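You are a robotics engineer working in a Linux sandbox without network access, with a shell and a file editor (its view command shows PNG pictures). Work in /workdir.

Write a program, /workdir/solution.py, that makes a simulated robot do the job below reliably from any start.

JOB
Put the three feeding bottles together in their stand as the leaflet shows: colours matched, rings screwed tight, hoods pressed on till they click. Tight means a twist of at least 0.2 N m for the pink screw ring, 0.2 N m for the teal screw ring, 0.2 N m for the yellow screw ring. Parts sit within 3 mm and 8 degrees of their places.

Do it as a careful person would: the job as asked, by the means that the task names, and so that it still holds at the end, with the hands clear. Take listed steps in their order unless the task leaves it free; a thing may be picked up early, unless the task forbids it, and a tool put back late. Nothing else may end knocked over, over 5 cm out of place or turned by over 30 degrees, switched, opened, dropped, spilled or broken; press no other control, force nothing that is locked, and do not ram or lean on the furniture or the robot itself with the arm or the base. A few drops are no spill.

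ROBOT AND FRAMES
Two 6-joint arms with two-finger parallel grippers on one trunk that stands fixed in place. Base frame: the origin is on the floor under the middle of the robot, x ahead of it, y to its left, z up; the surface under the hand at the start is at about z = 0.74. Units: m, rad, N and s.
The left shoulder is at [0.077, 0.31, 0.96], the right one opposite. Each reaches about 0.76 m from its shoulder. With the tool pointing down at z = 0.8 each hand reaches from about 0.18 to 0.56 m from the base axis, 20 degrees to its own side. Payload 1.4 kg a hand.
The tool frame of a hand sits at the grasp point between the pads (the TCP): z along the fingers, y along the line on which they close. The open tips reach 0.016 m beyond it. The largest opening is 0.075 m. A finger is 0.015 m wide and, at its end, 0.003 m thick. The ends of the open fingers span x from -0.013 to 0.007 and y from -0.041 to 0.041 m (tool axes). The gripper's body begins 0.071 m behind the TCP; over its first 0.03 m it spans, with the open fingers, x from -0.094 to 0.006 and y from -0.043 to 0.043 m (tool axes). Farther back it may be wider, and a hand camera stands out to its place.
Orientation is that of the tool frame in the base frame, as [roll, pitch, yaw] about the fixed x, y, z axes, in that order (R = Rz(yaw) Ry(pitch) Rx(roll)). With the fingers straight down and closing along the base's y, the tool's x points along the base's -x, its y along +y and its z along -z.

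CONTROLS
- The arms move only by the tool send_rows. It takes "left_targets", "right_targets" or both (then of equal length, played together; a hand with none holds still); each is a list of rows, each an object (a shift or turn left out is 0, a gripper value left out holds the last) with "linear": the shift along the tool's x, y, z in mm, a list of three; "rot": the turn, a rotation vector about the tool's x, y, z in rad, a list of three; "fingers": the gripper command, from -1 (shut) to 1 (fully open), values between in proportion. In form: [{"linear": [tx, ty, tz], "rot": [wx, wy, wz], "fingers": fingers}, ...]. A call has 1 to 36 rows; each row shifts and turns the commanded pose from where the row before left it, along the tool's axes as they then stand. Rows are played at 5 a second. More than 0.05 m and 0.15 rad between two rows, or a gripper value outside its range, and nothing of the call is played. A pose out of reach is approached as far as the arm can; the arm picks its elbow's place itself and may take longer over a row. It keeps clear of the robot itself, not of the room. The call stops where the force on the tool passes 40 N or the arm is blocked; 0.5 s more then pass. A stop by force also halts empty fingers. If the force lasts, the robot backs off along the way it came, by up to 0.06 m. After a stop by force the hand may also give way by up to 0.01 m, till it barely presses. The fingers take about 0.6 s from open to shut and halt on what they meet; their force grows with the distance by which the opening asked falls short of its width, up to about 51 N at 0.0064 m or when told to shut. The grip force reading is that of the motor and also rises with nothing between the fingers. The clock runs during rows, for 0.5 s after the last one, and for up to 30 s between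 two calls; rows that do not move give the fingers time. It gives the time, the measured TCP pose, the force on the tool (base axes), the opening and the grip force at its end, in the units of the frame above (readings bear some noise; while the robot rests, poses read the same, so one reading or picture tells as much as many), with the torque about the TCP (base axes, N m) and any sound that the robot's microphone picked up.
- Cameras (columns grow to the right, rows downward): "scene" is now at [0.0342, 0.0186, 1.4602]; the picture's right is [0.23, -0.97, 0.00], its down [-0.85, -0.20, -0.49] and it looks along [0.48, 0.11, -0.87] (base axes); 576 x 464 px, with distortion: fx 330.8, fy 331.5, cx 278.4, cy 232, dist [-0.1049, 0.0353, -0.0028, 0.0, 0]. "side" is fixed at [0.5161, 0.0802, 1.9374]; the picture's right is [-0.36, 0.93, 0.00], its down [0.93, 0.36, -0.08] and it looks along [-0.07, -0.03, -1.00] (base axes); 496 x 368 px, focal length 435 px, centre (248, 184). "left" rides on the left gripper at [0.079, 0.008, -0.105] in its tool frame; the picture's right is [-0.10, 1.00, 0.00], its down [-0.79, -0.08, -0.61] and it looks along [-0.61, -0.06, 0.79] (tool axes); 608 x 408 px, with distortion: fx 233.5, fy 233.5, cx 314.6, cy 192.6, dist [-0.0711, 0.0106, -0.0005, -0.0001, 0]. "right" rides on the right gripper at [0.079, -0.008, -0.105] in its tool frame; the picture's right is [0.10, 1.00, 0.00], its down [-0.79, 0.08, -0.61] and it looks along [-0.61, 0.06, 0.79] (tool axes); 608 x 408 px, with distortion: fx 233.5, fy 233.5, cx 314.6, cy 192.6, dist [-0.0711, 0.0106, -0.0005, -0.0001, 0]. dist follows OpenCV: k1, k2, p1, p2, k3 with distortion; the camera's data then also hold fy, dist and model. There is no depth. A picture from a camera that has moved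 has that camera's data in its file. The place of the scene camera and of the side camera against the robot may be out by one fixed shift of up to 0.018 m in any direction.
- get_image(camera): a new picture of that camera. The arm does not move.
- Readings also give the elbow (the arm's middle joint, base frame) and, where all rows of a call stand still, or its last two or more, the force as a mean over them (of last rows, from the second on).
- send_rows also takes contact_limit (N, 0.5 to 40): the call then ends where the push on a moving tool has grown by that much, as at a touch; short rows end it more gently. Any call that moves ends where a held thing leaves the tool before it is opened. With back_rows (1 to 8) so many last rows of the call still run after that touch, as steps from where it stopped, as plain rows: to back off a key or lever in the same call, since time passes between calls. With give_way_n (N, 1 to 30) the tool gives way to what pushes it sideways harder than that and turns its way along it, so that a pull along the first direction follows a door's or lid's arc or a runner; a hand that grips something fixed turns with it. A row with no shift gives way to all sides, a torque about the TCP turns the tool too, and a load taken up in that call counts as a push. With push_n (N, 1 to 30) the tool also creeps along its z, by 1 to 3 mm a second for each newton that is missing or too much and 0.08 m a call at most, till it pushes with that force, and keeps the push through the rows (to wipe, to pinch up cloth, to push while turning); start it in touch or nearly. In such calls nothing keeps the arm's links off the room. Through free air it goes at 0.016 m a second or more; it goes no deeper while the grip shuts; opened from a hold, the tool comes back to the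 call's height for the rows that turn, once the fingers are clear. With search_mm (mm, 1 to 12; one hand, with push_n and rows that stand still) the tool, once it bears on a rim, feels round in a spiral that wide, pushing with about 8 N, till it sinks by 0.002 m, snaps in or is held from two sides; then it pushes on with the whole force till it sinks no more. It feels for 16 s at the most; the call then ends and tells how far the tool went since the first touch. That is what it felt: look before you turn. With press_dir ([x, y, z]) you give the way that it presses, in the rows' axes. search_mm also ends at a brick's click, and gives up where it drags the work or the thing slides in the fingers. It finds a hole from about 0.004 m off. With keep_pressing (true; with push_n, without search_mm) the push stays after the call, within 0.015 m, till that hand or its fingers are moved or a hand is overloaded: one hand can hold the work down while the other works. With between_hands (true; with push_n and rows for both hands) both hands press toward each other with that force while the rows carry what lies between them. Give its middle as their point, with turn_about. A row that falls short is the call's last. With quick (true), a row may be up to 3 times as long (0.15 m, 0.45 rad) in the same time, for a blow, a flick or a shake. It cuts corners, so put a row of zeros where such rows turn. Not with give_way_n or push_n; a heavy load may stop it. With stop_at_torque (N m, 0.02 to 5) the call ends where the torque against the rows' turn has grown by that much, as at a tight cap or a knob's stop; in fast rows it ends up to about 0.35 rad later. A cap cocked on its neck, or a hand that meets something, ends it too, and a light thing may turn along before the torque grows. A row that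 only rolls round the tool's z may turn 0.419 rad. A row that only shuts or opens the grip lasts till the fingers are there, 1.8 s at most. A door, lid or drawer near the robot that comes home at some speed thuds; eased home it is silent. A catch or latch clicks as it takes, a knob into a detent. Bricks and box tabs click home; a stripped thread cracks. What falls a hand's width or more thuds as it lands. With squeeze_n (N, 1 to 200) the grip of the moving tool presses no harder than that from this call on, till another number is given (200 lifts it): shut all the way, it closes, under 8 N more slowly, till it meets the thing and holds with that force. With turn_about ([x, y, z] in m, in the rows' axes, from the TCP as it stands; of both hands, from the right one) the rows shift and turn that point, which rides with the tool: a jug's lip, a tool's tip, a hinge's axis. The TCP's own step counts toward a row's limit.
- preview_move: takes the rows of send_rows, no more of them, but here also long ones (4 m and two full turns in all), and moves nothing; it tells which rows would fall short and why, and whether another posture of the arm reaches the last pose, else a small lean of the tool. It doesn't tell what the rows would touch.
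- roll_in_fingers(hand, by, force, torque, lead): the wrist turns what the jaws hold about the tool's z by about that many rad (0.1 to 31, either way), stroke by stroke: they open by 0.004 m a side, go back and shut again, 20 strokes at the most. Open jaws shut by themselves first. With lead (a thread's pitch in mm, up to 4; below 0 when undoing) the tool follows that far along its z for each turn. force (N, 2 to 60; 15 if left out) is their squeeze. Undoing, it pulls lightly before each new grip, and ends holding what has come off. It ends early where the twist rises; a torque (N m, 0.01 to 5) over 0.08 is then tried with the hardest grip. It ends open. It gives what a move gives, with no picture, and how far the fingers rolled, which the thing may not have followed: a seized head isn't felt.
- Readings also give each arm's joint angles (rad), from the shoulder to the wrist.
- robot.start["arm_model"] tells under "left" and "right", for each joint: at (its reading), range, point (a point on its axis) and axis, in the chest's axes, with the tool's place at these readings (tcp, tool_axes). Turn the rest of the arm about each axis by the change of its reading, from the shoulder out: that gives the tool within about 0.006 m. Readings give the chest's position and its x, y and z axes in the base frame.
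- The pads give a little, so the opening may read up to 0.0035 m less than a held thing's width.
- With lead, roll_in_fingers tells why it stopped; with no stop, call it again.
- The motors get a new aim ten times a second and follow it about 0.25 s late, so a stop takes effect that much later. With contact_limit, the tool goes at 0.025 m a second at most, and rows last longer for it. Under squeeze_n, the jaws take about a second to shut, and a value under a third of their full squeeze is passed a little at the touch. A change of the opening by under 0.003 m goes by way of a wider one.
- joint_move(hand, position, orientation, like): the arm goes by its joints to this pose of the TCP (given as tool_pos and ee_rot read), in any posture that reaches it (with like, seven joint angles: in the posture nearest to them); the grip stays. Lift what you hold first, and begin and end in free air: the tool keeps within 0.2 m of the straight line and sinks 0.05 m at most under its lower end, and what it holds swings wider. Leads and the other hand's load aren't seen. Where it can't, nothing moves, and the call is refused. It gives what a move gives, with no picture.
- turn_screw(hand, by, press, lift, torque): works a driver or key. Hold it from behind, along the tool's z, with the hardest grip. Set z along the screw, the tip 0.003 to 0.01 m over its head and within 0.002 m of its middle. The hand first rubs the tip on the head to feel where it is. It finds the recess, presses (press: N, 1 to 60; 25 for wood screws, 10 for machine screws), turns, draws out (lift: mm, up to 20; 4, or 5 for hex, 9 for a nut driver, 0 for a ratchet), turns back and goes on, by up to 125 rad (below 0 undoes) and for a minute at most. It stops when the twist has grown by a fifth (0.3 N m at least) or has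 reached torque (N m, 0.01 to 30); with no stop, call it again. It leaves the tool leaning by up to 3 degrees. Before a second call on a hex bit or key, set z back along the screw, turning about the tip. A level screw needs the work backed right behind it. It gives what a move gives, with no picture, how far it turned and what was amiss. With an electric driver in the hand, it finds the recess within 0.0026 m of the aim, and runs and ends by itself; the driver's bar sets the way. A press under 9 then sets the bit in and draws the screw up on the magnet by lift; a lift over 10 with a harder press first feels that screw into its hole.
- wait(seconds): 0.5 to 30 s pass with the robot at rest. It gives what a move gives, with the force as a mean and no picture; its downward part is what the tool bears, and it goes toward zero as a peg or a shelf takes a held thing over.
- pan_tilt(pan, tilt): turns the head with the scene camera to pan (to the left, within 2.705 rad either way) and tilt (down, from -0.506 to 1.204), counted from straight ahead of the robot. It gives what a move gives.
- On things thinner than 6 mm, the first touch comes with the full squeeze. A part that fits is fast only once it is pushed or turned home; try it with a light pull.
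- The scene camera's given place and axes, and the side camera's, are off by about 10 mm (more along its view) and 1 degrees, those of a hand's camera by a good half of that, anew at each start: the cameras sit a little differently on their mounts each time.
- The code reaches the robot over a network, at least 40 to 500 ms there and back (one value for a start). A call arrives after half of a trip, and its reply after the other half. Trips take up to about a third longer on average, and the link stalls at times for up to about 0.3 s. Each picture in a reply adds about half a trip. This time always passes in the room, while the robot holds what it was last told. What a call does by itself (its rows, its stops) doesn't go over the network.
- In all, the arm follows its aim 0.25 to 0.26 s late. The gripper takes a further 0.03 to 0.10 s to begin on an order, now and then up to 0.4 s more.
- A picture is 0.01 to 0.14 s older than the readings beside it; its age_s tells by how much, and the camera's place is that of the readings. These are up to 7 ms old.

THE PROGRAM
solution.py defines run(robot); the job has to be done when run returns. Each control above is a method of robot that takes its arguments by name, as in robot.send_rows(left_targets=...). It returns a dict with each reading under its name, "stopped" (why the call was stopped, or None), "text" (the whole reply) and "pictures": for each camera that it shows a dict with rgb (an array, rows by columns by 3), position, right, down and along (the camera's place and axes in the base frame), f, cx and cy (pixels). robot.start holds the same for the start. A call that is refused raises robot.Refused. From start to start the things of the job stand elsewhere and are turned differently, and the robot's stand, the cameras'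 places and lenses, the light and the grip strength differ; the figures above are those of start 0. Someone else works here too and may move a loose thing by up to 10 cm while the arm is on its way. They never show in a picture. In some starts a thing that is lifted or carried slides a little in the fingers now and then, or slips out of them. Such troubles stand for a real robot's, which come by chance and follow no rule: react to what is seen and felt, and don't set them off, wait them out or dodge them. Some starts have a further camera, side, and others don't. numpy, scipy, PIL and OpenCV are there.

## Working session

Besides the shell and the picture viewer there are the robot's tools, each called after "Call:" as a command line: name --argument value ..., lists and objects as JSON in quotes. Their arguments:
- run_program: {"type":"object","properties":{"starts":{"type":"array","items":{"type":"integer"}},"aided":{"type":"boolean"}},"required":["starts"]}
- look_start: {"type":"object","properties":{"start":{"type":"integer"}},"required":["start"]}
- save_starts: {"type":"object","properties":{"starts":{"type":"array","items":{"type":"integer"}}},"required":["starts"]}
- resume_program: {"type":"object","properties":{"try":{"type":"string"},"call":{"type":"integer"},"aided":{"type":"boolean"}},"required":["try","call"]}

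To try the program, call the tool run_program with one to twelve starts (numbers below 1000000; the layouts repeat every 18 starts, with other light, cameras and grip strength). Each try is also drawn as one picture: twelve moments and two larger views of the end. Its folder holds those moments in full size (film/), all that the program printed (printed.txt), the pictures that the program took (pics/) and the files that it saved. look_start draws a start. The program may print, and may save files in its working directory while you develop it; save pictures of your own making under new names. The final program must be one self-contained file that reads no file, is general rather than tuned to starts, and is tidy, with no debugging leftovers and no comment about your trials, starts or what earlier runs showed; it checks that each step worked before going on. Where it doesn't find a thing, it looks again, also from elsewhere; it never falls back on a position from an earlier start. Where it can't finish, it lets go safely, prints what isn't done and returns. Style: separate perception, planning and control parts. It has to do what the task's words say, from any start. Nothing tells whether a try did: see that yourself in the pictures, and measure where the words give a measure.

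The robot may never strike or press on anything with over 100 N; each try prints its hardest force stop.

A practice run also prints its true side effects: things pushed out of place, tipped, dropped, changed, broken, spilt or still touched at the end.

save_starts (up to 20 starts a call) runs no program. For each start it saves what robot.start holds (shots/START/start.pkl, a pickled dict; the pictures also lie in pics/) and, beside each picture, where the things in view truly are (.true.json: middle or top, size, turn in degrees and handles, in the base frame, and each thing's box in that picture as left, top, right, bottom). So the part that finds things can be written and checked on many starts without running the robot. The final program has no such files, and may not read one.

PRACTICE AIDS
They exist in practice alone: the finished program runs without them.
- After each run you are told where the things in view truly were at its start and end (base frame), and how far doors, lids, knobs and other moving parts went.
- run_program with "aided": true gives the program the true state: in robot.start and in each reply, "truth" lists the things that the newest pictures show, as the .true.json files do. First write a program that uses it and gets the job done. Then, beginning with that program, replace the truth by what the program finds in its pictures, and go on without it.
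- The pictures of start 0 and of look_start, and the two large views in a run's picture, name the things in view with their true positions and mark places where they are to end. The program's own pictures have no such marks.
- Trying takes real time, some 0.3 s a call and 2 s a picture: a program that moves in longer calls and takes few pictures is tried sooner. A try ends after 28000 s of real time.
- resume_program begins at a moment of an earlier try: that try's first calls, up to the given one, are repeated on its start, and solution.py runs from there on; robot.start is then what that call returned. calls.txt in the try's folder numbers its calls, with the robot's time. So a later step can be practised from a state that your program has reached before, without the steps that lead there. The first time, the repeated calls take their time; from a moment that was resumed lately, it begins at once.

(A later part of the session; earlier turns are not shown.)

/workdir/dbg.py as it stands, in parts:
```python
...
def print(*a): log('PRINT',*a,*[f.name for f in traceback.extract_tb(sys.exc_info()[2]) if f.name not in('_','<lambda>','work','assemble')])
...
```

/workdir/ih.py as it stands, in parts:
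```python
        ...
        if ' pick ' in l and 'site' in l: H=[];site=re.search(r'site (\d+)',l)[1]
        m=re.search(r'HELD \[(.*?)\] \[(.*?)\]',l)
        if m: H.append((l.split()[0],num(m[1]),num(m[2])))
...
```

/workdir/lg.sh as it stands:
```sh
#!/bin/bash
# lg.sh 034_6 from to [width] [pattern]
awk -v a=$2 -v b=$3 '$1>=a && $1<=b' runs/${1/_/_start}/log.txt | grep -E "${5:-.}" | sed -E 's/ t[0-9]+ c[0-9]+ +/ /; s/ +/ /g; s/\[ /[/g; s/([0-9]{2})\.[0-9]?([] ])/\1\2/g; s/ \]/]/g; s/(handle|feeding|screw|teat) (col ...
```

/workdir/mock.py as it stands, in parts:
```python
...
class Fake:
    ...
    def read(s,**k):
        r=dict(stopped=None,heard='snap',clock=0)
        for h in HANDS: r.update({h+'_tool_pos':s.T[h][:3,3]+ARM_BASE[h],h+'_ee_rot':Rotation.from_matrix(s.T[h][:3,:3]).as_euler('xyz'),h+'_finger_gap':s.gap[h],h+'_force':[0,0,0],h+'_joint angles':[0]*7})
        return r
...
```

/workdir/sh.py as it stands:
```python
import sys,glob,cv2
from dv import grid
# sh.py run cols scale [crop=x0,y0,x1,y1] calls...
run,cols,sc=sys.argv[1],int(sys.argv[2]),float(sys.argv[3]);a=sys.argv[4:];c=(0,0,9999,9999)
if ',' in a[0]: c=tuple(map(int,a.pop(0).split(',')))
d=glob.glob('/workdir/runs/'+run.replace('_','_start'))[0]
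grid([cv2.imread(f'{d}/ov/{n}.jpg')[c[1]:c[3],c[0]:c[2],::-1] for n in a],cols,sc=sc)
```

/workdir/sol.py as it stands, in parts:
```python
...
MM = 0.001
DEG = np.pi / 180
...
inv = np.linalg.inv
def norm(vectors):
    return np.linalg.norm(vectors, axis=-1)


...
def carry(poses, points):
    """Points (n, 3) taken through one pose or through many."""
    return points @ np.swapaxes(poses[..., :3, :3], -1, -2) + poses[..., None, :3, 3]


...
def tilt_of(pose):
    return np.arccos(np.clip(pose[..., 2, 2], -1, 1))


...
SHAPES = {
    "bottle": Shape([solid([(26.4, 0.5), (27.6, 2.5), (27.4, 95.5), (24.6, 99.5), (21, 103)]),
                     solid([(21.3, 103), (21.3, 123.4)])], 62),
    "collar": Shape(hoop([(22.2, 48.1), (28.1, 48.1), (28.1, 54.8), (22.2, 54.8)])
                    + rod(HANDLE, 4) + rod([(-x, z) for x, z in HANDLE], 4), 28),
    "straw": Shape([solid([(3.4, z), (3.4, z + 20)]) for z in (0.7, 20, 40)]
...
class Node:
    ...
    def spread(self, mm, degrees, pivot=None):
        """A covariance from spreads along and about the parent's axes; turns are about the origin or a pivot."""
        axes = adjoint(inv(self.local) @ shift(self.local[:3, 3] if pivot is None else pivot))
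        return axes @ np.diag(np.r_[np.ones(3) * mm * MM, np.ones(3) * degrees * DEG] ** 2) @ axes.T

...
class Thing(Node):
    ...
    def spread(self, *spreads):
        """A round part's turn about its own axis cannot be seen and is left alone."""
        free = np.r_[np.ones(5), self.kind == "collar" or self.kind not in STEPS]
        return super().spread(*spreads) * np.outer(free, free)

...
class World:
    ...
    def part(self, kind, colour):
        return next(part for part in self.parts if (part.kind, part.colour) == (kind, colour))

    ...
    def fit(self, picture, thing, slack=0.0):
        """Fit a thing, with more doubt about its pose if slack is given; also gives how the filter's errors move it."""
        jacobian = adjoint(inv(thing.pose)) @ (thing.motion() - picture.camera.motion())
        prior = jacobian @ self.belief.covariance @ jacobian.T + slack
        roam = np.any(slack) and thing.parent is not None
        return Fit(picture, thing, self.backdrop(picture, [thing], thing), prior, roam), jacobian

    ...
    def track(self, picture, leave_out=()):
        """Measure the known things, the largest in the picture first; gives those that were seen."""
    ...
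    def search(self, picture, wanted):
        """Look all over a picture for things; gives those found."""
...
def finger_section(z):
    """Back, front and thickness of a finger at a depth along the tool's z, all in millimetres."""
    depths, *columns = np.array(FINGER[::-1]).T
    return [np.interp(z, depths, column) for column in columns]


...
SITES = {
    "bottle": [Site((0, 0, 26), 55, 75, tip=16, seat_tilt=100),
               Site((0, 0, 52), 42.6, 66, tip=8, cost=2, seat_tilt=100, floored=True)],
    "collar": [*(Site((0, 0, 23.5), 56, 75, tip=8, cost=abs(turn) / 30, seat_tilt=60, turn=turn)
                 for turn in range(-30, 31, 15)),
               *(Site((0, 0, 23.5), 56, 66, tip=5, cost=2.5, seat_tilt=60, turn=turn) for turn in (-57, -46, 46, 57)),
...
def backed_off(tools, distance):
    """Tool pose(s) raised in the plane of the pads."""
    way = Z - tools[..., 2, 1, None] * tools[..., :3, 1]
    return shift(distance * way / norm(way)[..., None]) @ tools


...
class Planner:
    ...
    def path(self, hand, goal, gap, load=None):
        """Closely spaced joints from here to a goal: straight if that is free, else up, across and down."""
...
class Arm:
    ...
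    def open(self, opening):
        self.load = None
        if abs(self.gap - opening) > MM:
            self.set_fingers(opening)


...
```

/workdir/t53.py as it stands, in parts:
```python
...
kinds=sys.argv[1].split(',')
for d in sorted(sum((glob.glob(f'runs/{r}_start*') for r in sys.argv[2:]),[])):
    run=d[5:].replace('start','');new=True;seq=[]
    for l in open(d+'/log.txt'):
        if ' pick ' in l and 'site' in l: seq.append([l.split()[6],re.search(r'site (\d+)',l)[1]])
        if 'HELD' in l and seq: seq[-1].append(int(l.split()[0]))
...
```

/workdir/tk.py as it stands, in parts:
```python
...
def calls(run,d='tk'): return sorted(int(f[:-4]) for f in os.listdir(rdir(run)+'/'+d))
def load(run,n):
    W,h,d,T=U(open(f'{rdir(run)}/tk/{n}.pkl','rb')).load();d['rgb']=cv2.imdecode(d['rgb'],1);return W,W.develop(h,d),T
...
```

```bash
cd /workdir; ./lg.sh 047_97 240 300 170 'pick|grip|MOVED|relay|HELD|PRINT|found'; ./lg.sh 047_97 400 490 170 'pick|grip|MOVED|relay|HELD|PRINT|found|settle'
```

```text
242 relay done collar [382 258 755] y135 t60 true [381 251 755] y135 t61
247 pick left collar [380 258 754] y134 t60 true [381 251 755] y135 t61 site 8 cost 3.3 tilt 31 incl -29 [12 46 8. 43 -31 -9.]
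252 grip 0.0548 [0.6 -0.7 0.4]
254 look left 15 d [-0.8 0.5 -0.2] bad HELD [11 -0.5 27] [-36 1.5 -44]
255 MOVED collar [375 264 783] t61 [396 255 755] t61 aim go travel
256 grip 0.0011 [-0.5 0.2 0.2]
256 PRINT The collar of the yellow bottle: the yellow collar slid in the fingers aim go travel follow send _check_load
256 relay [382 210 755]
259 look left 15 d [7.8 -1. -0.4] bad yellow_collar(1.0 0.13 0.4 6) HELD [11 -0.5 27] [-36 1.5 -44]
262 MOVED collar [396 255 755] t61 [394 258 756] t63 assemble set_down glide
263 MOVED collar [394 258 756] t63 [389 271 755] t61 let_go open set_fingers
264 relay done collar [385 207 755] y135 t60 true [388 273 755] y144 t61
265 MOVED collar [389 271 755] t61 [389 284 755] t61 look_at go travel
267 found collar [389 290 754] y-32 t61 true [389 284 755] y147 t61
271 pick left collar [389 290 754] y-33 t61 true [389 284 755] y147 t61 site 8 cost 5.0 tilt 34 incl -28 [-26 41 24 44 30 115]
272 MOVED collar [389 284 755] t61 [385 289 755] t61 close_on settle glide
275 MOVED collar [385 289 755] t61 [388 286 755] t60 close_on grip set_fingers
275 grip 0.0548 [-0.6 0.4 0.6]
277 look left 3 d [0.3 0. 0.] bad HELD [11 -1.5 31] [-30 3.6 -48]
277 relay [382 270 755]
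278 MOVED collar [398 275 784] t60 [395 296 755] t61 hover go travel
279 grip 0.0 [-0.4 0. 0.8]
279 PRINT The collar of the yellow bottle: the yellow collar slipped out of the fingers set_down hover go travel follow send _check_load
282 found collar [396 303 754] y-16 t61 true [395 296 755] y163 t61
290 pick left collar [396 303 754] y-16 t60 true [395 296 755] y163 t61 site 8 cost 4.6 tilt 29 incl -28 [-17 50 2. 65 15 106]
291 MOVED collar [395 296 755] t61 [391 296 761] t73 close_on settle glide
292 MOVED collar [391 296 761] t73 [385 302 755] t61 close_on settle glide
296 MOVED collar [385 302 755] t61 [391 300 755] t61 close_on grip set_fingers
296 grip 0.0544 [-0.8 1. 1.]
298 look left 3 d [0.3 -0.1 -0.] bad HELD [13 -2.3 30] [-38 5.8 -42]
300 look left 6 d [-0.8 -1.8 0.3] bad blue_straw(0.9 0.47 0.8 0) HELD [13 -2.2 30] [-38 6.1 -42]
401 found straw [702 -352 755] y-134 t79 true [701 -359 753] y-137 t76
405 pick right straw [703 -352 753] y-133 t77 true [701 -359 753] y-137 t76 site 10 cost 9.6 tilt 32 incl -14 [-0. 71 -44 32 -7. -17]
409 settle 4 [0.5 -1.2 -0.1] F [2.1 0.1 0.5] 
413 settle 4 [-0.8 -1.2 -3.2] F [1.5 0.2 0.2] 
414 grip 0.0311 [-1. -0.3 -0.1]
416 look right 2 d [-0.3 -0.2 -0.4] bad blue_straw(0.8 0.45 0.5 0) HELD [-15 -21 28] [16 40 -36]
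416 relay [382 198 754]
418 look right 3 d [0.4 1. 1.3] bad HELD [-15 -21 28] [17 40 -36]
420 settle 2 [1.3 1. 2.2] F [2.6 1.5 -0.2] straw [384 199 762] y-49 t78 true [384 192 761] y-56 t77
423 relay done straw [381 197 754] y-49 t78 true [383 191 753] y-58 t76
425 MOVED vent straw [381 191 754] t77 [383 255 781] t180 look_at go travel
428 found straw [372 282 753] y27 t87 true [383 255 781] y85 t180
430 PRINT The straw of the teal bottle: the blue straw is not where it was pick
432 found straw [400 273 754] y-54 t74 true [383 255 781] y85 t180
434 found straw [383 261 782] y0 t180 true [383 255 781] y85 t180
442 pick right straw [382 261 781] y0 t180 true [383 255 781] y85 t180 site 4 cost 16 tilt 66 incl 0 [55 60 -6. -28 26 -11]
446 settle 4 [-1.3 -2.4 -3.9] F [-1.4 -1. 1.5] 
448 settle 2 [0.4 0.3 0.7] F [-0.6 -0.9 0.8] 
449 grip 0.0063 [0.1 0.1 0.2]
451 look right 4 d [-0.9 0. -0.9] bad HELD [3.2 0. 12] [51 -0. 24]
451 relay [418 19 754]
453 look right 5 d [0.6 0.3 -0.5] bad HELD [3.2 -0. 11] [52 -0. 23]
455 settle 2 [-0.5 2.4 -0.9] F [0.2 -1.2 -0.2] straw [417 21 759] y43 t78 true [416 16 759] y-55 t78
457 MOVED vent straw [417 14 754] t78 [419 17 753] t76 let_go open set_fingers
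458 relay done straw [418 20 754] y43 t78 true [419 17 753] y-90 t76
463 pick right straw [419 23 753] y46 t76 true [419 17 753] y-90 t76 site 0 cost -0.4 tilt 11 incl 6 [30 58 -20 49 12 70]
467 settle 4 [-4.7 -3. -6.] F [-2.2 -2.2 0.4] 
467 PRINT The straw of the teal bottle: the right hand is held off its aim pick close_on settle
472 pick left straw [419 23 753] y46 t76 true [419 17 753] y-90 t76 site 0 cost 1.2 tilt 13 incl 0 [-37 57 -20 40 -2. 5.]
474 settle 2 [-1.5 -0. 0.2] F [-1.2 0. 1.5] 
475 settle 1 [-0.4 -0.1 -0.4] F [-0.2 0.6 -0.1] 
476 grip 0.0407 [-0.6 0.1 -0.3]
478 look left 10 d [0.2 0.2 0.1] bad HELD [27 0.4 6.3] [-57 -0.5 -0.1]
480 look left 7 d [0.1 0.3 0.1] bad HELD [27 0.4 6.7] [-57 -0.5 -0.8]
482 look left 4 d [-0.2 0.1 -0.7] bad HELD [27 0.4 6.7] [-57 -0.5 -0.9]
486 settle 4 [0.9 -0. 2.8] F [-0.7 0.4 1.5] straw [592 139 873] y80 t0 true [594 132 876] y-17 t3
488 MOVED vent straw [592 132 857] t3 [591 133 841] t0 let_go open set_fingers
```

```bash
cd /workdir; python3 mv.py 047_97 452 468 L | cut -c1-260;  python3 mv.py 047_97 144 154 L | cut -c1-260; cat mv.py
```

```text
452 r travel q [ 60  67 -33  64 -35 -72] mv [ 90  99 -99  99 -99 -99] lag [ 4 11 -2  3 -2  0] L [ -4  -9 -14  -2  -7 -10] [ 4 19 14  9  5  5]
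454 r settle q [ 60  69 -31  61 -35 -73] mv [ -4  34  34 -66  11 -15] lag [-4 12 10 -2  8 -9] L [ -4  -9 -14  -2  -7 -10] [ 4 19 14  9  5  5]
455 r settle q [ 60  68 -31  60 -34 -73] mv [-2 -9 -5 -7  9  0] lag [ -4  17 -12   5   0   2] L [ -4  -9 -14  -2  -7  -9] [ 4 15 12  9  7  5]
456 r glide q [ 60  69 -31  60 -35 -73] mv [ -1  15   0  -9 -10   0] lag [-5 19 -5  5 -5  3] L [ -4  -9 -13   2  -7  -9] [ 4 16 12  9  3  5]
457 r open q [ 60  69 -31  60 -35 -73] mv [ 3 -2  2  1 -1  1] lag [-3  5 -2  5 -1 -3] L [ -4  -9 -13   2  -7  -9] [ 4 16 12  9  3  5]
458 r glide q [ 60  66 -31  63 -35 -73] mv [ -3 -59   4  53   0  -7] lag [ -1 -16  -5  18  -3  -2] L [ -4  -9 -13   2  -7  -9] [ 4 16 12  9  3  5]
459 r travel q [ 23  47 -10  50  14  66] mv [-99 -99  99 -99  99  99] lag [-2  9 11 -6  6  5] L [ -4  -9 -13   2  -7  -9] [ 4 16 12  9  3  5]
461 r open q [ 23  47 -10  50  14  66] mv [ 0 -1  0  2 -1 -1] lag [ 0  4 -1  3 -1 -1] L [ -4  -9 -13   2  -7  -9] [ 4 16 12  9  3  5]
462 r travel q [ 30  53 -20  52  12  70] mv [ 99  99 -99  21 -42  64] lag [ 6 16  2  6 -8  8] L [ -4  -9 -13   2  -7  -9] [ 4 16 12  9  3  5]
464 r settle q [ 30  56 -20  50  12  70] mv [  3  47 -14 -29   3   1] lag [  4  14 -10  -7   6   7] L [ -4  -9 -13   2  -7  -9] [ 4 16 12  9  3  5]
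465 r settle q [ 30  56 -19  49  12  70] mv [  0  -1  18 -13   3   4] lag [ 1 14 -3  0  3  4] L [ -4  -9 -11  -2  -7  -9] [ 4 15 12  9  5  6]
466 r settle q [ 30  56 -21  50  12  69] mv [  0  -1 -29   9   0  -8] lag [ 2 20 -6  7 -3  1] L [ -4  -9 -11  -1  -7  -9] [ 4 15  7  9  5  5]
467 r settle q [ 30  56 -20  50  12  70] mv [ 0 10 21  2 -1  4] lag [ 2  9 -4  0 -2  7] L [ -4  -9 -11   4  -7  -9] [ 4 18  7  9  5  5]
468 r travel q [  0 -35   5  49   0   0] mv [-99 -99  99 -10 -99 -99] lag [  5  -5   5  -5 -17  -8] L [ -4  -9 -11   1  -7  -9] [ 4 13  2  9  5  6]
144 l glide q [ 44  53 -20  36 -12 -18] mv [ 14 -55 -32  86  -8  11] lag [  5 -20  -4   0  -7   4] L [ -4 -20 -15  -8  -9  -6] [ 2 16 10  9  6  2]
146 l travel q [  1  35  15  25 -25 -26] mv [-99 -99  99 -99 -99 -99] lag [ -3  11  12 -15   3  -7] L [ -4 -20 -15  -8  -9  -6] [ 2 16 10  9  6  2]
148 l settle q [  1  38  17  21 -25 -26] mv [ -1  55  23 -78  -3  -2] lag [ -1  10  14 -20 -10  -8] L [ -4 -20 -15  -8  -9  -6] [ 2 16 10  9  6  2]
149 l settle q [  1  38  17  20 -25 -26] mv [  1  -3  10 -11   0  -4] lag [ -5   9   6 -14   2  -5] L [ -4 -20 -15 -13  -9  -7] [ 2 12 12  9  6  2]
150 l settle q [  1  38  16  20 -25 -26] mv [ -1  -5 -23   1   0   3] lag [-3 13  5 -7  2 -6] L [ -4 -20 -15 -13  -9  -6] [ 2 10  9  9  6  2]
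151 l settle q [  1  38  18  20 -25 -26] mv [ 1 -5 29 -4 -1  1] lag [ -4  15   3 -12   4  -7] L [ -4 -20 -15  -9  -9  -6] [ 2 12  9  9  6  2]
152 l travel q [-11  31  22  17 -21 -39] mv [-99 -99  72 -51  70 -99] lag [ -7 -18   8  -8  11 -11] L [ -4 -20 -15 -11  -9  -6] [ 2 14  5  9  6  2]
154 l settle q [-11  35  23  13 -21 -39] mv [ -2  70  17 -72   0  -4] lag [ -4  10   9 -17  -3  -8] L [ -4 -20 -15 -11  -9  -6] [ 2 14  5  9  6  2]
from tk import *
def moves(run):
    f=open(rdir(run)+'/moves.pkl','rb');L=[]
    while True:
        try: L.append(pickle.load(f))
        except EOFError: return L
I=lambda v:(np.asarray(v)*1000).round().astype(int)
if __name__=='__main__':
    import sys
    for n,h,st,r0,c0,leads,C,r1,F in moves(sys.argv[1]):
        if int(sys.argv[2])<=n<=int(sys.argv[3]): print(n,h[0],[s for s in st if s in('settle','travel','glide','grip','open','push')][0],'q',(r1/DEG).round().astype(int),'mv',I(r1-r0).clip(-99,99),'lag',I(C[-1]-r1),*(['L',I(leads[0]),I(leads[1])] if len(sys.argv)>4 else []))
```

```bash
cd /workdir; cat > t55.py <<'EOF'
# does the swept clearance predict touches?
import sys,re
from tk import *
def room(site,pts):
    x,y,z=pts.reshape(-1,3).T/MM;b,f,t=finger_section(z)
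    return np.max([b-x,x-f,site.opening/2-abs(y),abs(y)-site.opening/2-t,z-16],0).min()
kind=sys.argv[1];mix=np.random.default_rng(0)
body=np.concatenate([mix.dirichlet(np.full(len(p.points),1/len(p.points)),400)@p.points for p in SHAPES[kind].pieces])
for d in sorted(sum((glob.glob(f'runs/{r}_start*') for r in sys.argv[2:]),[])):
    run=d[5:].replace('start','');L=open(d+'/log.txt').read().split('\n');looks=[]
    for i,l in enumerate(L):
        if ' look ' in l and 'MOVED' not in l: looks.append(int(l.split()[0]))
        if ' pick ' in l and 'site' in l and l.split()[6]==kind:
            h=l.split()[4];pos=np.array(re.search(r'\[(.*?)\]',l)[1].split(),float);s=int(re.search(r'site (\d+)',l)[1]);mv=''
            for k in L[i+1:i+20]:
                if ' grip ' in k: break
                if 'MOVED' in k: mv='TOUCH'
            W,pic,T=load(run,looks[-1]);p=min((p for p in W.parts if p.kind==kind),key=lambda p:norm(p.position*1000-pos))
            t=p.tried_grasps[-1];site=SITES[kind][s]
            print(run,l.split()[0],'s',s,'t%d'%(tilt_of(p.pose)/DEG),np.array([room(site,carry(inv(backed_off(t,u*MM))@p.pose,body)) for u in(0,6,12,18,24,30)]),mv)
EOF
python3 t55.py collar 047 | grep -v "s [0-4] t0 " ; python3 t55.py straw 047 | awk '{print}' | grep -E "TOUCH|\[ *-|\[ *[0-3]\.| -?[0-3]\.[0-9]? " 
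```

```text
047_103 121 s 2 t2 [ 9.4  9.4  9.4  9.4 10.  13.5] 
047_105 110 s 2 t2 [ 9.4  9.4  9.4  9.4 11.5 16.8] 
047_105 162 s 5 t0 [ 4.   4.9  4.9  5.3  8.4 12.6] TOUCH
047_105 176 s 5 t56 [2.9 3.7 3.9 5.2 6.3 7.5] 
047_106 114 s 3 t2 [ 9.5  9.5  9.5  9.5  9.5 11.4] 
047_107 137 s 2 t3 [ 9.4  9.4  9.4  9.4  9.7 11.8] 
047_107 165 s 30 t63 [ 9.6  9.6  9.6  9.6  9.6 13.5] 
047_107 184 s 8 t60 [3.9 2.9 1.6 0.3 1.1 6.3] 
047_90 112 s 2 t2 [ 9.4  9.4  9.4  9.4 12.7 18.7] 
047_91 176 s 24 t63 [ 9.6  9.6  9.6  9.6  9.6 12.6] 
047_91 196 s 5 t60 [4.5 3.3 1.4 0.1 0.9 6. ] TOUCH
047_92 130 s 2 t3 [ 9.4  9.4  9.4  9.4 11.6 16.8] 
047_92 180 s 42 t49 [ 9.6  9.6  9.6  9.6  9.8 15.6] 
047_92 202 s 5 t59 [2.5 1.9 1.4 1.  1.2 4.3] 
047_94 119 s 1 t2 [ 9.5  9.5  9.5  9.5  9.5 11.3] 
047_94 145 s 11 t63 [ 3.2  5.3  6.8  7.  10.4 13.9] 
047_94 171 s 25 t55 [ 9.6  9.6  9.6  9.6 10.7 16. ] 
047_94 187 s 5 t59 [2.5 1.9 1.4 0.8 0.9 4.3] TOUCH
047_97 137 s 11 t49 [ 3.2  4.8  5.9  5.6  7.5 11.1] 
047_97 162 s 30 t58 [ 9.6  9.6  9.6  9.6 14.9 20.9] 
047_97 182 s 8 t60 [3.9 2.9 1.6 0.3 1.1 6.3] 
047_97 229 s 24 t60 [ 9.6  9.6  9.6  9.6 13.  18.6] 
047_97 247 s 8 t60 [3.6 2.3 1.6 0.5 0.9 5.4] 
047_97 271 s 8 t60 [3.9 2.8 1.6 0.1 1.  6.2] TOUCH
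047_97 290 s 8 t60 [2.3 2.1 1.4 0.7 0.7 4.2] TOUCH
047_98 166 s 31 t57 [ 9.6  9.6  9.6  9.6  9.7 12.7] 
047_98 184 s 5 t60 [ 4.9  3.9  1.4 -0.2  1.4  6.8] TOUCH
047_98 208 s 10 t0 [ 7.4  6.2  4.7  5.1  8.2 10.4] TOUCH
047_98 226 s 18 t60 [ 4.9  5.7  6.1  6.7  8.4 11.6] 
047_98 247 s 8 t60 [3.6 2.3 1.5 0.3 0.7 5.3] TOUCH
047_99 139 s 3 t2 [ 9.5  9.5  9.5  9.5  9.5 11.6] 
047_99 187 s 7 t0 [ 2.6  4.9  4.9  4.9  8.4 12.8] TOUCH
047_99 211 s 37 t56 [ 9.6  9.6  9.6  9.6  9.6 10.4] 
047_99 230 s 5 t60 [4.5 3.4 1.5 0.3 1.2 6.1] 
047_103 282 s 3 t76 [3.7 3.2 2.7 3.9 4.3 5.7] 
047_106 217 s 5 t76 [-1.   3.   5.7  8.4 11.  13.7] 
047_106 242 s 6 t77 [-1.7  0.1  3.3  7.5 10.3 14.4] TOUCH
047_107 273 s 5 t77 [ 2.2  6.   8.   8.3 10.5 13. ] 
047_98 345 s 2 t80 [ 3.1  6.1  8.6  9.9 12.  14.1] 
047_99 325 s 2 t8 [ 1.9  6.5  8.6 10.5 14.1 18.9] 
047_99 353 s 6 t77 [-1.6 -0.3  3.5  6.7  9.  10.9] TOUCH
```

```bash
cd /workdir; ./lg.sh 047_106 405 450 150 'put|settle|glide.*gap|PRINT|HELD' | grep -v "glide \[[-0-9. ]* -[0-9.]*\] F"; ./lg.sh 047_94 335 385 150 'put|settle|glide.*gap|PRINT|HELD'| grep -v "glide \[[-0-9. ]* -[0-9.]*\] F"
```

```text
405 glide [2.5 -2.6 2.8] F [0.5 -0.1 -1.4] ring [400 -33 782] y0 t0 true [401 -34 783] y-11 t0 gap 0.056
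406 look left 7 d [0.4 0.1 0.3] bad HELD [0.8 -0.1 12] [-23 0.2 -52]
408 look left 15 d [0.1 -0.1 0.4] bad blue_straw(1.0 0.53 0.5 0) HELD [0.9 -0. 12] [-23 0.1 -52]
408 put [524 68 872] tilt 24 bottle [524 68 807] y-50 t0 true [524 68 808] y-58 t0
410 look left 16 d [0. 0.1 -0.1] bad HELD [0.9 -0. 11] [-23 -0. -52]
414 settle 4 [0.1 -0.3 0.1] F [-1.2 0.9 -1.] ring [524 68 889] y10 t0 true [523 67 890] y-1 t0
415 glide [3.1 -0.8 7.] F [1.5 -0.3 3.5] ring [527 67 879] y10 t1 true [527 66 881] y-1 t2 gap 0.056
416 glide [1.1 -0.1 2.6] F [-2.2 0. -0.9] ring [523 69 898] y10 t1 true [523 68 899] y-1 t2 gap 0.056
420 settle 4 [-0.1 0.2 2.1] F [-0.4 0.1 0.2] ring [522 69 891] y10 t0 true [521 69 892] y-1 t3
421 MOVED vent straw [524 68 841] t0 [529 66 842] t3 put_on lower glide
421 MOVED collar [524 68 825] t0 [528 66 826] t3 put_on lower glide
421 MOVED teat [524 68 892] t0 [532 64 893] t3 put_on lower glide
421 glide [6.6 -2.9 10] F [0.9 0.1 4.4] ring [529 66 882] y10 t2 true [529 65 884] y-1 t1 gap 0.056
422 MOVED vent straw [529 66 842] t3 [525 68 841] t0 put_on lower glide
422 MOVED collar [528 66 826] t3 [524 68 825] t0 put_on lower glide
422 MOVED teat [532 64 893] t3 [525 68 892] t0 put_on lower glide
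422 glide [1.5 0. 5.4] F [-2.6 1.2 -0.7] ring [524 66 901] y9 t1 true [525 66 902] y-1 t2 gap 0.056
426 settle 4 [-1.3 0.8 -1.4] F [0.4 -0.2 0.8] ring [522 67 888] y10 t0 true [522 66 889] y-1 t3
427 MOVED vent straw [525 68 841] t0 [529 66 842] t3 put_on lower glide
427 MOVED collar [524 68 825] t0 [527 67 826] t3 put_on lower glide
427 MOVED teat [525 68 892] t0 [532 65 893] t3 put_on lower glide
427 glide [5.5 -1.5 10] F [0.4 0.4 4.9] ring [529 64 883] y10 t2 true [529 64 884] y-1 t1 gap 0.056
428 MOVED vent straw [529 66 842] t3 [524 68 841] t0 put_on lower glide
428 MOVED collar [527 67 826] t3 [524 68 825] t0 put_on lower glide
428 MOVED teat [532 65 893] t3 [525 67 892] t0 put_on lower glide
428 glide [1.9 1.8 1.6] F [-3.5 1.9 -0.6] ring [527 72 897] y10 t0 true [526 72 898] y-1 t3 gap 0.056
432 settle 4 [-0.3 0.1 -0.3] F [2.5 -1.6 0.3] ring [524 70 889] y9 t0 true [524 70 890] y-1 t3
433 MOVED vent straw [524 68 841] t0 [529 66 842] t4 put_on lower glide
433 MOVED collar [524 68 825] t0 [527 66 826] t3 put_on lower glide
433 MOVED teat [525 67 892] t0 [531 64 893] t4 put_on lower glide
433 glide [4.8 -2. 10] F [0.2 -0.6 4.4] ring [530 68 882] y9 t2 true [530 67 884] y-1 t1 gap 0.056
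434 MOVED vent straw [529 66 842] t4 [524 68 841] t0 put_on lower glide
434 MOVED collar [527 66 826] t3 [524 68 825] t0 put_on lower glide
434 MOVED teat [531 64 893] t4 [525 68 892] t0 put_on lower glide
436 settle 2 [0.4 0. 0.7] F [3.1 -1.6 0.4] ring [526 67 890] y9 t0 true [526 67 891] y-1 t2
437 glide [0.9 0.3 6.9] F [-0.3 0. 2.9] ring [527 67 879] y10 t0 true [527 67 880] y-1 t2 gap 0.056
438 PRINT The ring of the teal bottle: the teal ring did not go down into its seat put_on
440 look left 15 d [-0.5 -0. -0.7] bad HELD [1. 0. 11] [-24 -0.1 -51]
440 put [524 68 872] tilt 25 bottle [524 68 807] y-50 t0 true [525 68 808] y-59 t0
442 look left 16 d [0.4 -0.2 0.6] bad HELD [1.1 0. 11] [-25 -0. -51]
445 settle 3 [0.6 -0.6 1.3] F [1.1 0.1 0.5] ring [524 67 890] y9 t0 true [525 67 892] y-1 t0
446 MOVED teat [525 68 892] t0 [528 68 893] t3 put_on lower glide
446 glide [4. -1.2 9.1] F [0.3 0.3 6.1] ring [528 67 881] y10 t1 true [528 66 883] y-1 t1 gap 0.056
447 glide [1.8 -0.3 3.8] F [0.9 -0.9 -1.4] ring [524 69 899] y10 t1 true [524 68 900] y-1 t2 gap 0.056
448 settle 1 [0.4 0.4 0.9] F [-0.1 0.3 0.4] ring [522 69 890] y9 t0 true [522 69 891] y-1 t2
449 MOVED vent straw [524 68 841] t0 [527 66 841] t0 put_on lower glide
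449 glide [5.7 -2.7 7.6] F [-0.6 0.2 1.5] ring [528 66 880] y9 t2 true [528 66 881] y-1 t1 gap 0.056
335 put done teat [425 315 891] y45 t0 true [431 313 892] y-45 t0
345 settle 2 [0.6 -0. -1.] F [-0.5 0.1 0.3] 
346 settle 1 [0.1 -0.1 0.1] F [0. 0.4 1.1] 
349 look right 8 d [0. 0.5 0.] bad HELD [-2.5 0. 1.8] [-17 0.5 -54]
351 look right 14 d [0.3 0.8 0.] bad HELD [-2.6 -0. 1.8] [-17 0.5 -54]
351 put [364 73 891] tilt 17 bottle [364 73 807] y-66 t0 true [368 71 808] y-31 t0
353 look right 10 d [0.1 -0.2 0.] bad HELD [-2.4 0. 1.8] [-17 0.2 -54]
356 settle 3 [-0.2 -0. 0.2] F [1.3 0.6 0.8] teat [364 73 906] y1 t0 true [367 71 908] y-89 t0
357 glide [2.4 2.5 6.2] F [1.2 1.4 5.3] teat [366 76 898] y0 t1 true [370 74 900] y-89 t1 gap 0.0333
361 settle 3 [0.1 0.6 0.8] F [1.6 1.2 0.7] teat [362 72 907] y0 t0 true [366 70 909] y-89 t0
362 MOVED collar [368 71 825] t0 [370 74 826] t3 put_on lower glide
362 MOVED vent straw [369 71 841] t0 [372 75 842] t3 put_on lower glide
362 glide [3.5 4.9 7.5] F [1. 0. 4.1] teat [366 76 900] y0 t2 true [370 74 902] y-89 t2 gap 0.0333
363 MOVED collar [370 74 826] t3 [368 71 825] t0 put_on lower glide
363 MOVED vent straw [372 75 842] t3 [368 71 841] t0 put_on lower glide
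363 glide [-1.1 2.7 4.9] F [-2. -1.6 -0.8] teat [365 74 917] y1 t1 true [368 72 919] y-89 t1 gap 0.0333
364 settle 1 [-0.4 0.5 1.4] F [-0.9 0.3 0.6] teat [365 72 907] y0 t0 true [369 70 909] y-89 t0
365 glide [0.7 1.3 6.2] F [0.1 2.1 4.6] teat [366 73 898] y0 t0 true [370 71 900] y-89 t0 gap 0.0333
367 settle 1 [-0.3 0.6 -0.2] F [1.5 1.8 0.] teat [362 75 906] y0 t0 true [365 73 907] y-89 t0
368 glide [1.1 1.3 7.5] F [0.6 1.9 6.4] teat [363 76 900] y0 t1 true [367 75 902] y-89 t1 gap 0.0333
369 glide [-0.2 1.1 1.3] F [-2.1 -3.4 -2.4] teat [365 76 913] y0 t0 true [369 74 915] y-89 t1 gap 0.0333
370 settle 1 [-0.5 0.3 0.4] F [-0.5 -0.8 0.1] teat [365 75 906] y0 t0 true [369 74 908] y-89 t1
371 glide [-0.2 0.7 6.7] F [-0.7 -0.2 2.7] teat [365 76 899] y0 t0 true [369 74 901] y-89 t1 gap 0.0333
372 PRINT The teat of the pink bottle: the white teat did not go down into its seat put_on
374 look right 13 d [0.7 -0.4 0.1] bad HELD [-2.6 0. 1.8] [-17 0.2 -54]
374 put [364 73 891] tilt 17 bottle [364 73 807] y-66 t0 true [369 71 808] y-31 t0
376 look right 10 d [-0.7 0.3 0.] bad HELD [-2.5 0.1 1.8] [-17 0.2 -54]
377 settle 1 [-0.6 0. 0.8] F [0.3 -0.2 0.3] teat [364 73 907] y1 t0 true [366 72 908] y-89 t1
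378 glide [1.2 2.1 6.1] F [-0.2 0.1 3.3] teat [365 75 898] y1 t1 true [369 74 901] y-89 t0 gap 0.0333
380 settle 1 [-0. 0.5 -0.3] F [1.3 1.1 -1.] teat [362 72 906] y0 t0 true [366 70 908] y-89 t1
381 MOVED vent straw [368 71 841] t0 [371 74 842] t2 put_on lower glide
381 glide [2.3 3.6 6.9] F [0.1 -0.2 4.3] teat [365 75 899] y1 t1 true [369 73 902] y-89 t1 gap 0.0333
382 MOVED vent straw [371 74 842] t2 [369 71 841] t0 put_on lower glide
382 glide [-0.9 2.3 2.2] F [0.1 -0.4 -0.1] teat [365 74 914] y1 t0 true [369 72 916] y-89 t0 gap 0.0333
383 settle 1 [-0.4 -0.1 0.9] F [-0.9 -0.1 0.6] teat [366 71 907] y0 t0 true [369 70 908] y-89 t1
384 glide [-0.4 0.6 1.1] F [-0.4 0. 0.] teat [366 72 893] y1 t0 true [369 70 895] y-89 t1 gap 0.0333
```

```bash
cd /workdir; cat scr.py; python3 scr.py 047_90 047_91 047_92 047_94 047_97 047_98 047_99 047_103 047_104 047_105 047_106 047_107 | cut -c1-200; for d in runs/047*; do echo -n "$(grep -c snap $d/log.txt) "; done; grep -h "heard" runs/047*/log.txt | sed 's/.*heard/heard/' | sort | uniq -c
```

```text
import re,sys
# one line per ring: strokes as angle/press -> turned, and the running total
for run in sys.argv[1:]:
    out=[];side=False
    for l in open('runs/%s/log.txt'%run.replace('_','_start')):
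        if m:=re.search(r'^(\d+) .*TASK (\w+) ring',l): out.append('\n%s %s %s:'%(run,m[1],m[2]))
        if m:=re.search(r'stroke (\w)\w+ (\d+) deg N (\d+) tilt (\d+) (\[)?',l): cur='%s%s/N%s%s'%(m[1],m[2],m[3],'t'+m[4] if m[5] else '');side=bool(m[5]);T='';st=''
        if side and (m:=re.search(r'push.* T \[.*, (\S+)\]',l)): T+=' '+m[1]
        if 'stopped in' in l and out: st='B' if 'blocked' in l else 'T' if 'torque' in l else '?'
        if m:=re.search(r'twisted (\S+) .*before (\S+)',l): out.append('=%s %s>%s%s%s'%(m[2],cur,m[1],st,'(%s)'%T.strip() if T else '') if side or '/N1>' in cur+'>' or st else '.')
    print(*out)

047_90 363 pink: . . . =498 l44/N27t24>42(-0.02 0.34 -0.03) =533 l13/N1>-13 
047_90 439 yellow: . . . . . =499 l44/N15t30>43(0.02 0.23 0.01) =535 l8/N1>-9 
047_90 559 teal: . . . =498 l44/N27t11>42(0.01 0.24 -0.01) =534 l18/N27t11>11T(0.05 -0.01 0.03) =541 l19/N1>-19

047_91 420 teal: . . . =497 l45/N23t6>42(-0.01 0.26 -0.03) =530 l18/N23t6>16(-0.01 0.29 -0.02) =534 l28/N1>-28 
047_91 513 yellow: . . . . =498 l44/N18t18>43(0.02 0.25 0.04) =529 l18/N18t18>16(-0.06 0.3 0.0) =532 l32/N1>-32 
047_91 644 pink: 
047_91 653 pink: . . . =497 l45/N25t6>42(-0.02 0.28 0.0) =531 l18/N25t0>15(0.05 0.38 -0.02) =541 l18/N25t6>3T(-0.02 -0.02 0.0) =542 l27/N1>-27

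047_92 430 yellow: . . . =498 l44/N23t6>42(-0.03 0.32 -0.01) =535 l18/N24t6>5T(0.01 -0.04 0.01) =537 l18/N1>-18 
047_92 533 teal: . . . =497 l45/N27t0>42(0.01 0.28 0.01) =532 l14/N1>-14 
047_92 610 pink: . . . =498 l45/N27t0>42(0.01 0.38 0.03) =534 l18/N27t0>8T(0.04 -0.01 0.0) =539 l14/N1>-14

047_94 411 pink: . . . =498 l45/N27t6>42(0.01 0.27 0.0) =536 l18/N27t6>7T(0.0 -0.01 0.03) =540 l10/N1>-11 
047_94 507 yellow: . . . =498 l44/N27t6>42(-0.08 0.25 -0.02) =535 l18/N27t6>12T(0.03 -0.03 0.01) =541 l24/N1>-24 
047_94 603 teal: . . . =498 l44/N27t0>42(0.06 0.32 0.02) =535 l18/N27t6>9T(0.0 -0.05 0.02) =539 l15/N1>-15

047_97 569 yellow: . . . . . . =499 r44/N10t42>42(-0.01 0.18 0.01) =530 r18/N11t36>15(0.0 0.34 -0.01) =539 r24/N1>-24 
047_97 709 teal: . . . . . . =498 l44/N12t30>43(-0.02 0.15 0.01) =529 l18/N12t30>14T(0.01 -0.05 -0.03) =537 l33/N1>-33 
047_97 849 pink: . . . . . . =499 l43/N14t24>42(0.06 0.27 -0.01) =531 l20/N1>-20

047_98 570 teal: . . . . . =499 l44/N17t18>42(-0.02 0.3 0.03) =534 l4/N1>-5 
047_98 689 yellow: . . . . . . =500 r43/N11t36>41(0.02 0.3 -0.01) =537 r18/N12t30>16(0.03 0.18 -0.01) =539 r25/N1>-25 
047_98 834 pink: . . . . =499 l44/N19t11>41(-0.04 0.3 0.0) =533 l16/N1>-16

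047_99 531 pink: . . . . =498 l44/N18t18>43(0.0 0.32 0.02) =535 l18/N18t18>16(-0.03 0.31 0.0) =535 l29/N1>-30 
047_99 642 yellow: . . . . . . . =498 l45/N11t36>43(-0.01 0.33 0.02) =536 l18/N11t36>16(0.03 0.24 0.02) =537 l31/N1>-32 
047_99 797 teal: . . . . . . =500 l42/N14t24>41(0.0 0.27 0.0) =528 l18/N14t24>17(-0.02 0.2 0.04) =528 l18/N14t24>17(-0.03 0.24 0.0) =533 l52/N1>-52

047_103 402 teal: . . . . =499 l43/N20t11>41(0.01 0.26 -0.02) =533 l12/N1>-12 
047_103 521 yellow: . . . . . . =500 r43/N15t24>41(0.01 0.27 0.01) =536 r18/N15t24>16(0.03 0.29 0.02) =542 r17/N1>-18 
047_103 653 pink: . . . =496 l45/N24t6>42(0.0 0.29 0.01) =535 l18/N24t6>15(0.0 0.39 0.03) =537 l22/N1>-23

047_104 584 teal: . . . =498 l44/N26t6>43(-0.02 0.25 0.0) =530 l18/N26t6>14T(0.03 0.02 -0.04) =539 l21/N1>-21 
047_104 683 pink: . . . =497 l45/N27t0>42(-0.03 0.29 0.04) =533 l9/N1>-9

047_105 398 teal: . . . =498 l45/N26t0>42(0.0 0.25 0.0) =535 l18/N27t0>6T(0.03 -0.02 0.02) =539 l12/N1>-12 
047_105 496 yellow: . . . =497 l45/N21t11>43(-0.02 0.25 -0.03) =532 l12/N1>-12 
047_105 591 pink: . . . =497 l45/N27t0>42(-0.04 0.32 -0.01) =534 l18/N27t0>9T(0.03 -0.02 0.01) =539 l15/N1>-15

047_106 394 teal: 
047_106 438 teal: . . . . . =500 l43/N17t18>41(0.01 0.24 0.0) =530 l18/N17t18>16(-0.04 0.31 0.01) =539 l22/N1>-22 
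047_106 580 pink: . . . . =499 l44/N21t11>41(-0.02 0.29 0.03) =532 l17/N1>-17

047_107 408 teal: . . . =497 l45/N23t6>43(-0.02 0.24 0.03) =530 l18/N23t6>15T(-0.04 0.07 0.0) =539 l22/N1>-22 
047_107 506 yellow: . . . . =499 l44/N18t18>42(-0.02 0.23 -0.02) =531 l16/N1>-16 
047_107 608 pink: . . . =498 l45/N25t6>42(-0.04 0.33 0.03) =531 l16/N1>-16
3 2 3 2 2 3 3 3 3 3 3 3      33 heard': 'snap'}
      1 heard': 'thud', 'stopped in row 14 (right hand)': 'the held thing left the tool; the commanded pose is now the measured one'}
```

```bash
cd /workdir; grep -n "TASK.*hood" runs/047_start107/log.txt | cut -c1-100;  ./lg.sh 047_107 715 805 170 'put|glide.*gap|push|snap|seat' ; cat > t56.py <<'EOF'
import re,sys,glob
for f in sorted(sum((glob.glob(f'runs/{r}_start*/log.txt') for r in sys.argv[1:]),[])):
    out=[];y0=None
    for l in open(f):
        if re.search(r'TASK (\w+) ring',l): y0=None;last=None
        m=re.search(r'stroke .* N (\d+) .* true \[.*?\] y(\S+) t\d+ true \[.*?\] y(\S+)',l)
        if m:
            y=int(m[3])-int(m[2]);y0=y if y0 is None else y0;last=(y-y0-400)%360+400 if m[1]=='1' else None
        if (m:=re.search(r'twisted (\S+) .*before (\S+)',l)) and y0 is not None and last: out.append('%s/%d'%(m[2],last));last=None
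    print(f[5:17],*out,end=' | ')
EOF
python3 t56.py 039 047
```

```text
584:706 t1504 c255 TASK yellow hood [389.9  -5.6 765.4] y0 t0 - -> yellow MB 331
602:730 t1551 c260 TASK teal hood [644.4 -23.8 766. ] y0 t0 - -> teal MB 331
624:759 t1606 c265 TASK pink hood [ 555.1 -272.1  769.6] y0 t0 true [ 554 -275  770] y159 t0 -> pink
716 glide [-1.2 -1.4 -3.2] F [0.2 0.2 -1.6] hood [387 -6.5 792] y0 t1 - gap 0.0546
719 put [497 30 903] tilt 30 bottle [497 30 808] y-9 t0 true [496 25 808] y153 t0
726 glide [0.3 -0.5 0.5] F [1. -0.3 0.4] hood [497 29 902] y-1 t0 - gap 0.0546
727 ! {'heard': 'snap'}
727 push [-0. -0. -7. 0. 0. 0.] [-1.5 -1.6 -4.] F [-0.8 -0.5 6.9] T [0.08, -0.06, -0.04] 0.0546
728 push [-0. -0. -1. 0. 0. 0.] [-1.3 -1. -2.7] F [-2.5 -1. 1.7] T [0.0, -0.03, 0.0] 0.0546
730 put done hood [497 30 898] y-1 t0 -
740 glide [-3.6 -1.6 -9.] F [-2.8 -1.7 -1.2] hood [639 -24 786] y0 t1 - gap 0.0546
744 put [500 153 902] tilt 42 bottle [500 153 807] y-16 t0 true [499 149 808] y-142 t0
750 glide [1.5 1.9 2.3] F [1.9 2.5 1.6] hood [502 155 904] y20 t0 - gap 0.0546
751 push [-0. -0. -7. 0. 0. 0.] [0.6 1.6 0.9] F [2. 2.6 8.6] T [-0.13, 0.16, -0.02] 0.0546
752 push [-0. -0. -9.1 0. 0. 0.] [-0.6 0.6 -1.3] F [-0.2 0.3 9.6] T [-0.11, 0.14, 0.01] 0.0546
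753 push [-0. -0. -9.1 0. 0. 0.] [-0.6 0.6 -1.3] F [-0.6 0.7 9.] T [-0.12, 0.13, -0.03] 0.0546
754 push [-0. -0. -9.1 0. 0. 0.] [-0.6 0.6 -1.3] F [0.2 0.2 9.1] T [-0.08, 0.17, 0.03] 0.0546
755 push [-0. -0. -1. 0. 0. 0.] [1.1 1.8 1.8] F [-3.1 -3.7 0.2] T [-0.01, 0.03, -0.01] 0.0546
757 put done hood [500 153 897] y20 t0 -
759 seat True 0.75 hood [500 153 898] y20 t0 -
770 glide [-2.3 -0.3 -4.9] F [-0.1 0.7 -0.8] hood [552 -270 794] y0 t1 true [551 -274 795] y160 t1 gap 0.0541
775 glide [0.3 0.2 2.] F [0. -0.6 2.2] hood [371 7.5 767] y44 t0 true [372 4 766] y-155 t0 gap 0.0539
787 glide [1.1 -1.4 -0.1] F [0. 0.1 -1.] hood [374 7.2 796] y44 t3 true [373 2 796] y-155 t1 gap 0.0546
790 put [503 279 903] tilt 12 bottle [503 279 808] y13 t0 true [501 275 808] y-67 t0
795 glide [-0.8 0.3 -1.5] F [0.9 0.8 0.4] hood [502 279 900] y103 t0 true [501 275 900] y-96 t2 gap 0.0544
796 MOVED teat [501 276 892] t0 [504 274 892] t1 put_on press_home push
796 ! {'heard': 'snap'}
796 push [-0. -0. -7. 0. 0. 0.] [1.7 0. -1.6] F [1. -0.5 3.6] T [0.04, -0.01, -0.01] 0.0544
797 push [-0. -0. -1. 0. 0. 0.] [2.5 0. -0.9] F [-3.5 -0.7 -0.7] T [0.0, -0.03, 0.01] 0.0544
799 put done hood [503 279 898] y103 t0 true [501 275 898] y-94 t0
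805 PRINT All three bottles are put together.
039_start54/ 535/537 533/534 | 039_start55/ 532/533 541/541 | 039_start57/ 541/540 538/540 | 039_start59/ 537/535 539/539 | 039_start60/ 533/533 540/540 | 039_start61/ 530/532 534/534 | 039_start62/ | 039_start63/ 536/537 533/534 | 039_start64/ 537/537 539/538 | 039_start65/ 541/539 533/530 | 039_start68/ 537/538 | 039_start69/ 532/533 | 047_start103 533/535 537/538 | 047_start104 539/539 533/532 | 047_start105 539/540 539/540 | 047_start106 539/537 532/532 | 047_start107 539/540 531/532 | 047_start90/ 533/533 541/540 | 047_start91/ 534/535 542/540 | 047_start92/ 532/531 539/539 | 047_start94/ 540/540 539/541 | 047_start97/ 537/541 531/531 | 047_start98/ 534/534 533/533 | 047_start99/ 535/536 533/535 | 
```

```bash
cd /workdir; ls runs/047_start107/film | tail -3; python3 sh.py 047_107 2 1.0 746 759 790 805; ls runs/047_start107/ov | sort -n | tail -6
```

```text
09_1175s.png
10_1373s.png
11_1696s.png
790.jpg
792.jpg
800.jpg
801.jpg
802.jpg
804.jpg[ WARN:0@0.029] global loadsave.cpp:275 findDecoder imread_('/workdir/runs/047_start107/ov/805.jpg'): can't open/read file: check file path/integrity
Traceback (most recent call last):
  File "/workdir/sh.py", line 7, in <module>
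    grid([cv2.imread(f'{d}/ov/{n}.jpg')[c[1]:c[3],c[0]:c[2],::-1] for n in a],cols,sc=sc)
          ~~~~~~~~~~~~~~~~~~~~~~~~~~~~~^^^^^^^^^^^^^^^^^^^^^^^^^^
TypeError: 'NoneType' object is not subscriptable
```

View /workdir/runs/047_start107/film.png

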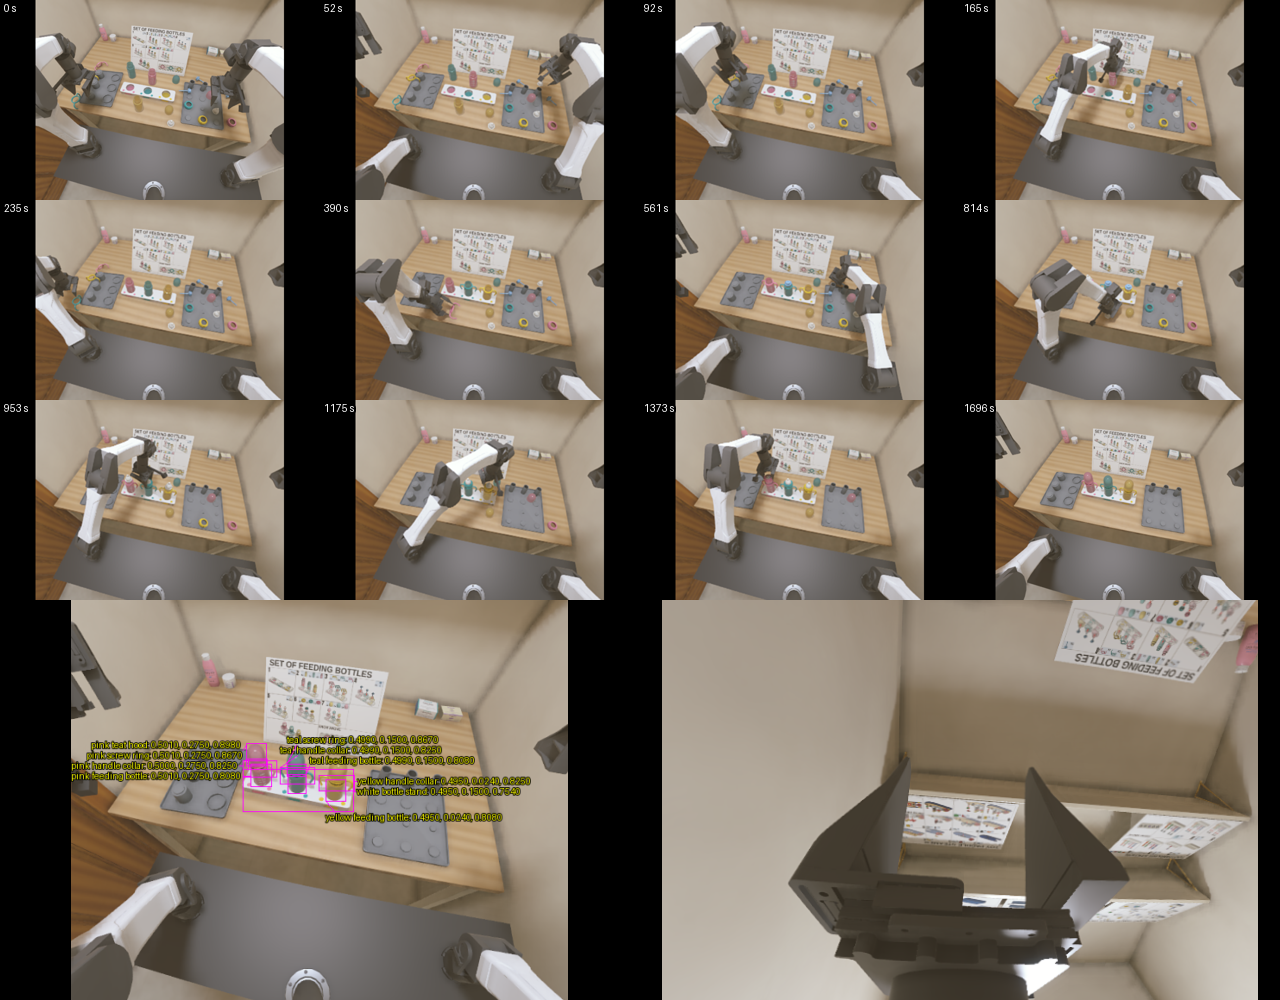

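```bash
cd /workdir; cat > /tmp/t.py <<'EOF'
import sys;sys.path.insert(0,'/workdir')
from tk import *
for n in calls('047_107'):
    if n>755:
        W,pic,T=load('047_107',n);p=W.part('hood','teal');W.track(pic,[p]);f=W.fit(pic,p,p.spread((1,1,4),(3,3,0)))[0]
        print(n,[(t['centre'],t['tilt']) for t in T if t['name']=='teal teat hood'],f.delta[:3]*1000,f.delta[3:]/DEG,'%.2f'%f.support)
EOF
python3 /tmp/t.py; python3 sh.py 047_107 2 1.6 130,30,530,300 759 802; for r in 035 036 037 039 047; do for d in runs/${r}_*; do a=$(grep -c "put done.*hood" $d/log.txt); b=$(grep -c snap $d/log.txt); [ $a != $b ] && echo $d $a $b; done; done
```

```text
759 [] [-1.1 -0.6  1.2] [ 0.3  0.1 -0. ] 0.73
761 [] [0. 0. 0.] [0. 0. 0.] 0.00
763 [] [0. 0. 0.] [0. 0. 0.] 0.00
771 [] [0. 0. 0.] [0. 0. 0.] 0.00
773 [] [0. 0. 0.] [0. 0. 0.] 0.00
780 [] [0. 0. 0.] [0. 0. 0.] 0.00
783 [] [0. 0. 0.] [0. 0. 0.] 0.00
788 [] [0. 0. 0.] [0. 0. 0.] 0.00
790 [] [0.6 1.  1.5] [-1.2 -0.1  0. ] 0.76
792 [] [0.3 0.3 1.3] [-1.1  0.2  0. ] 0.80
800 [] [0.1 0.4 0.7] [ 1.   0.9 -0. ] 0.71
801 [] [-0.1  0.3  0.9] [ 0.8 -0.1 -0. ] 0.73
802 [] [-0.1  0.4 -0. ] [ 1.3  0.7 -0. ] 0.70
804 [] [-0.1  0.4  1.9] [-0.4  0.9  0. ] 0.88
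runs/039_start57 2 3
runs/039_start59 3 2
runs/047_start107 3 2
```

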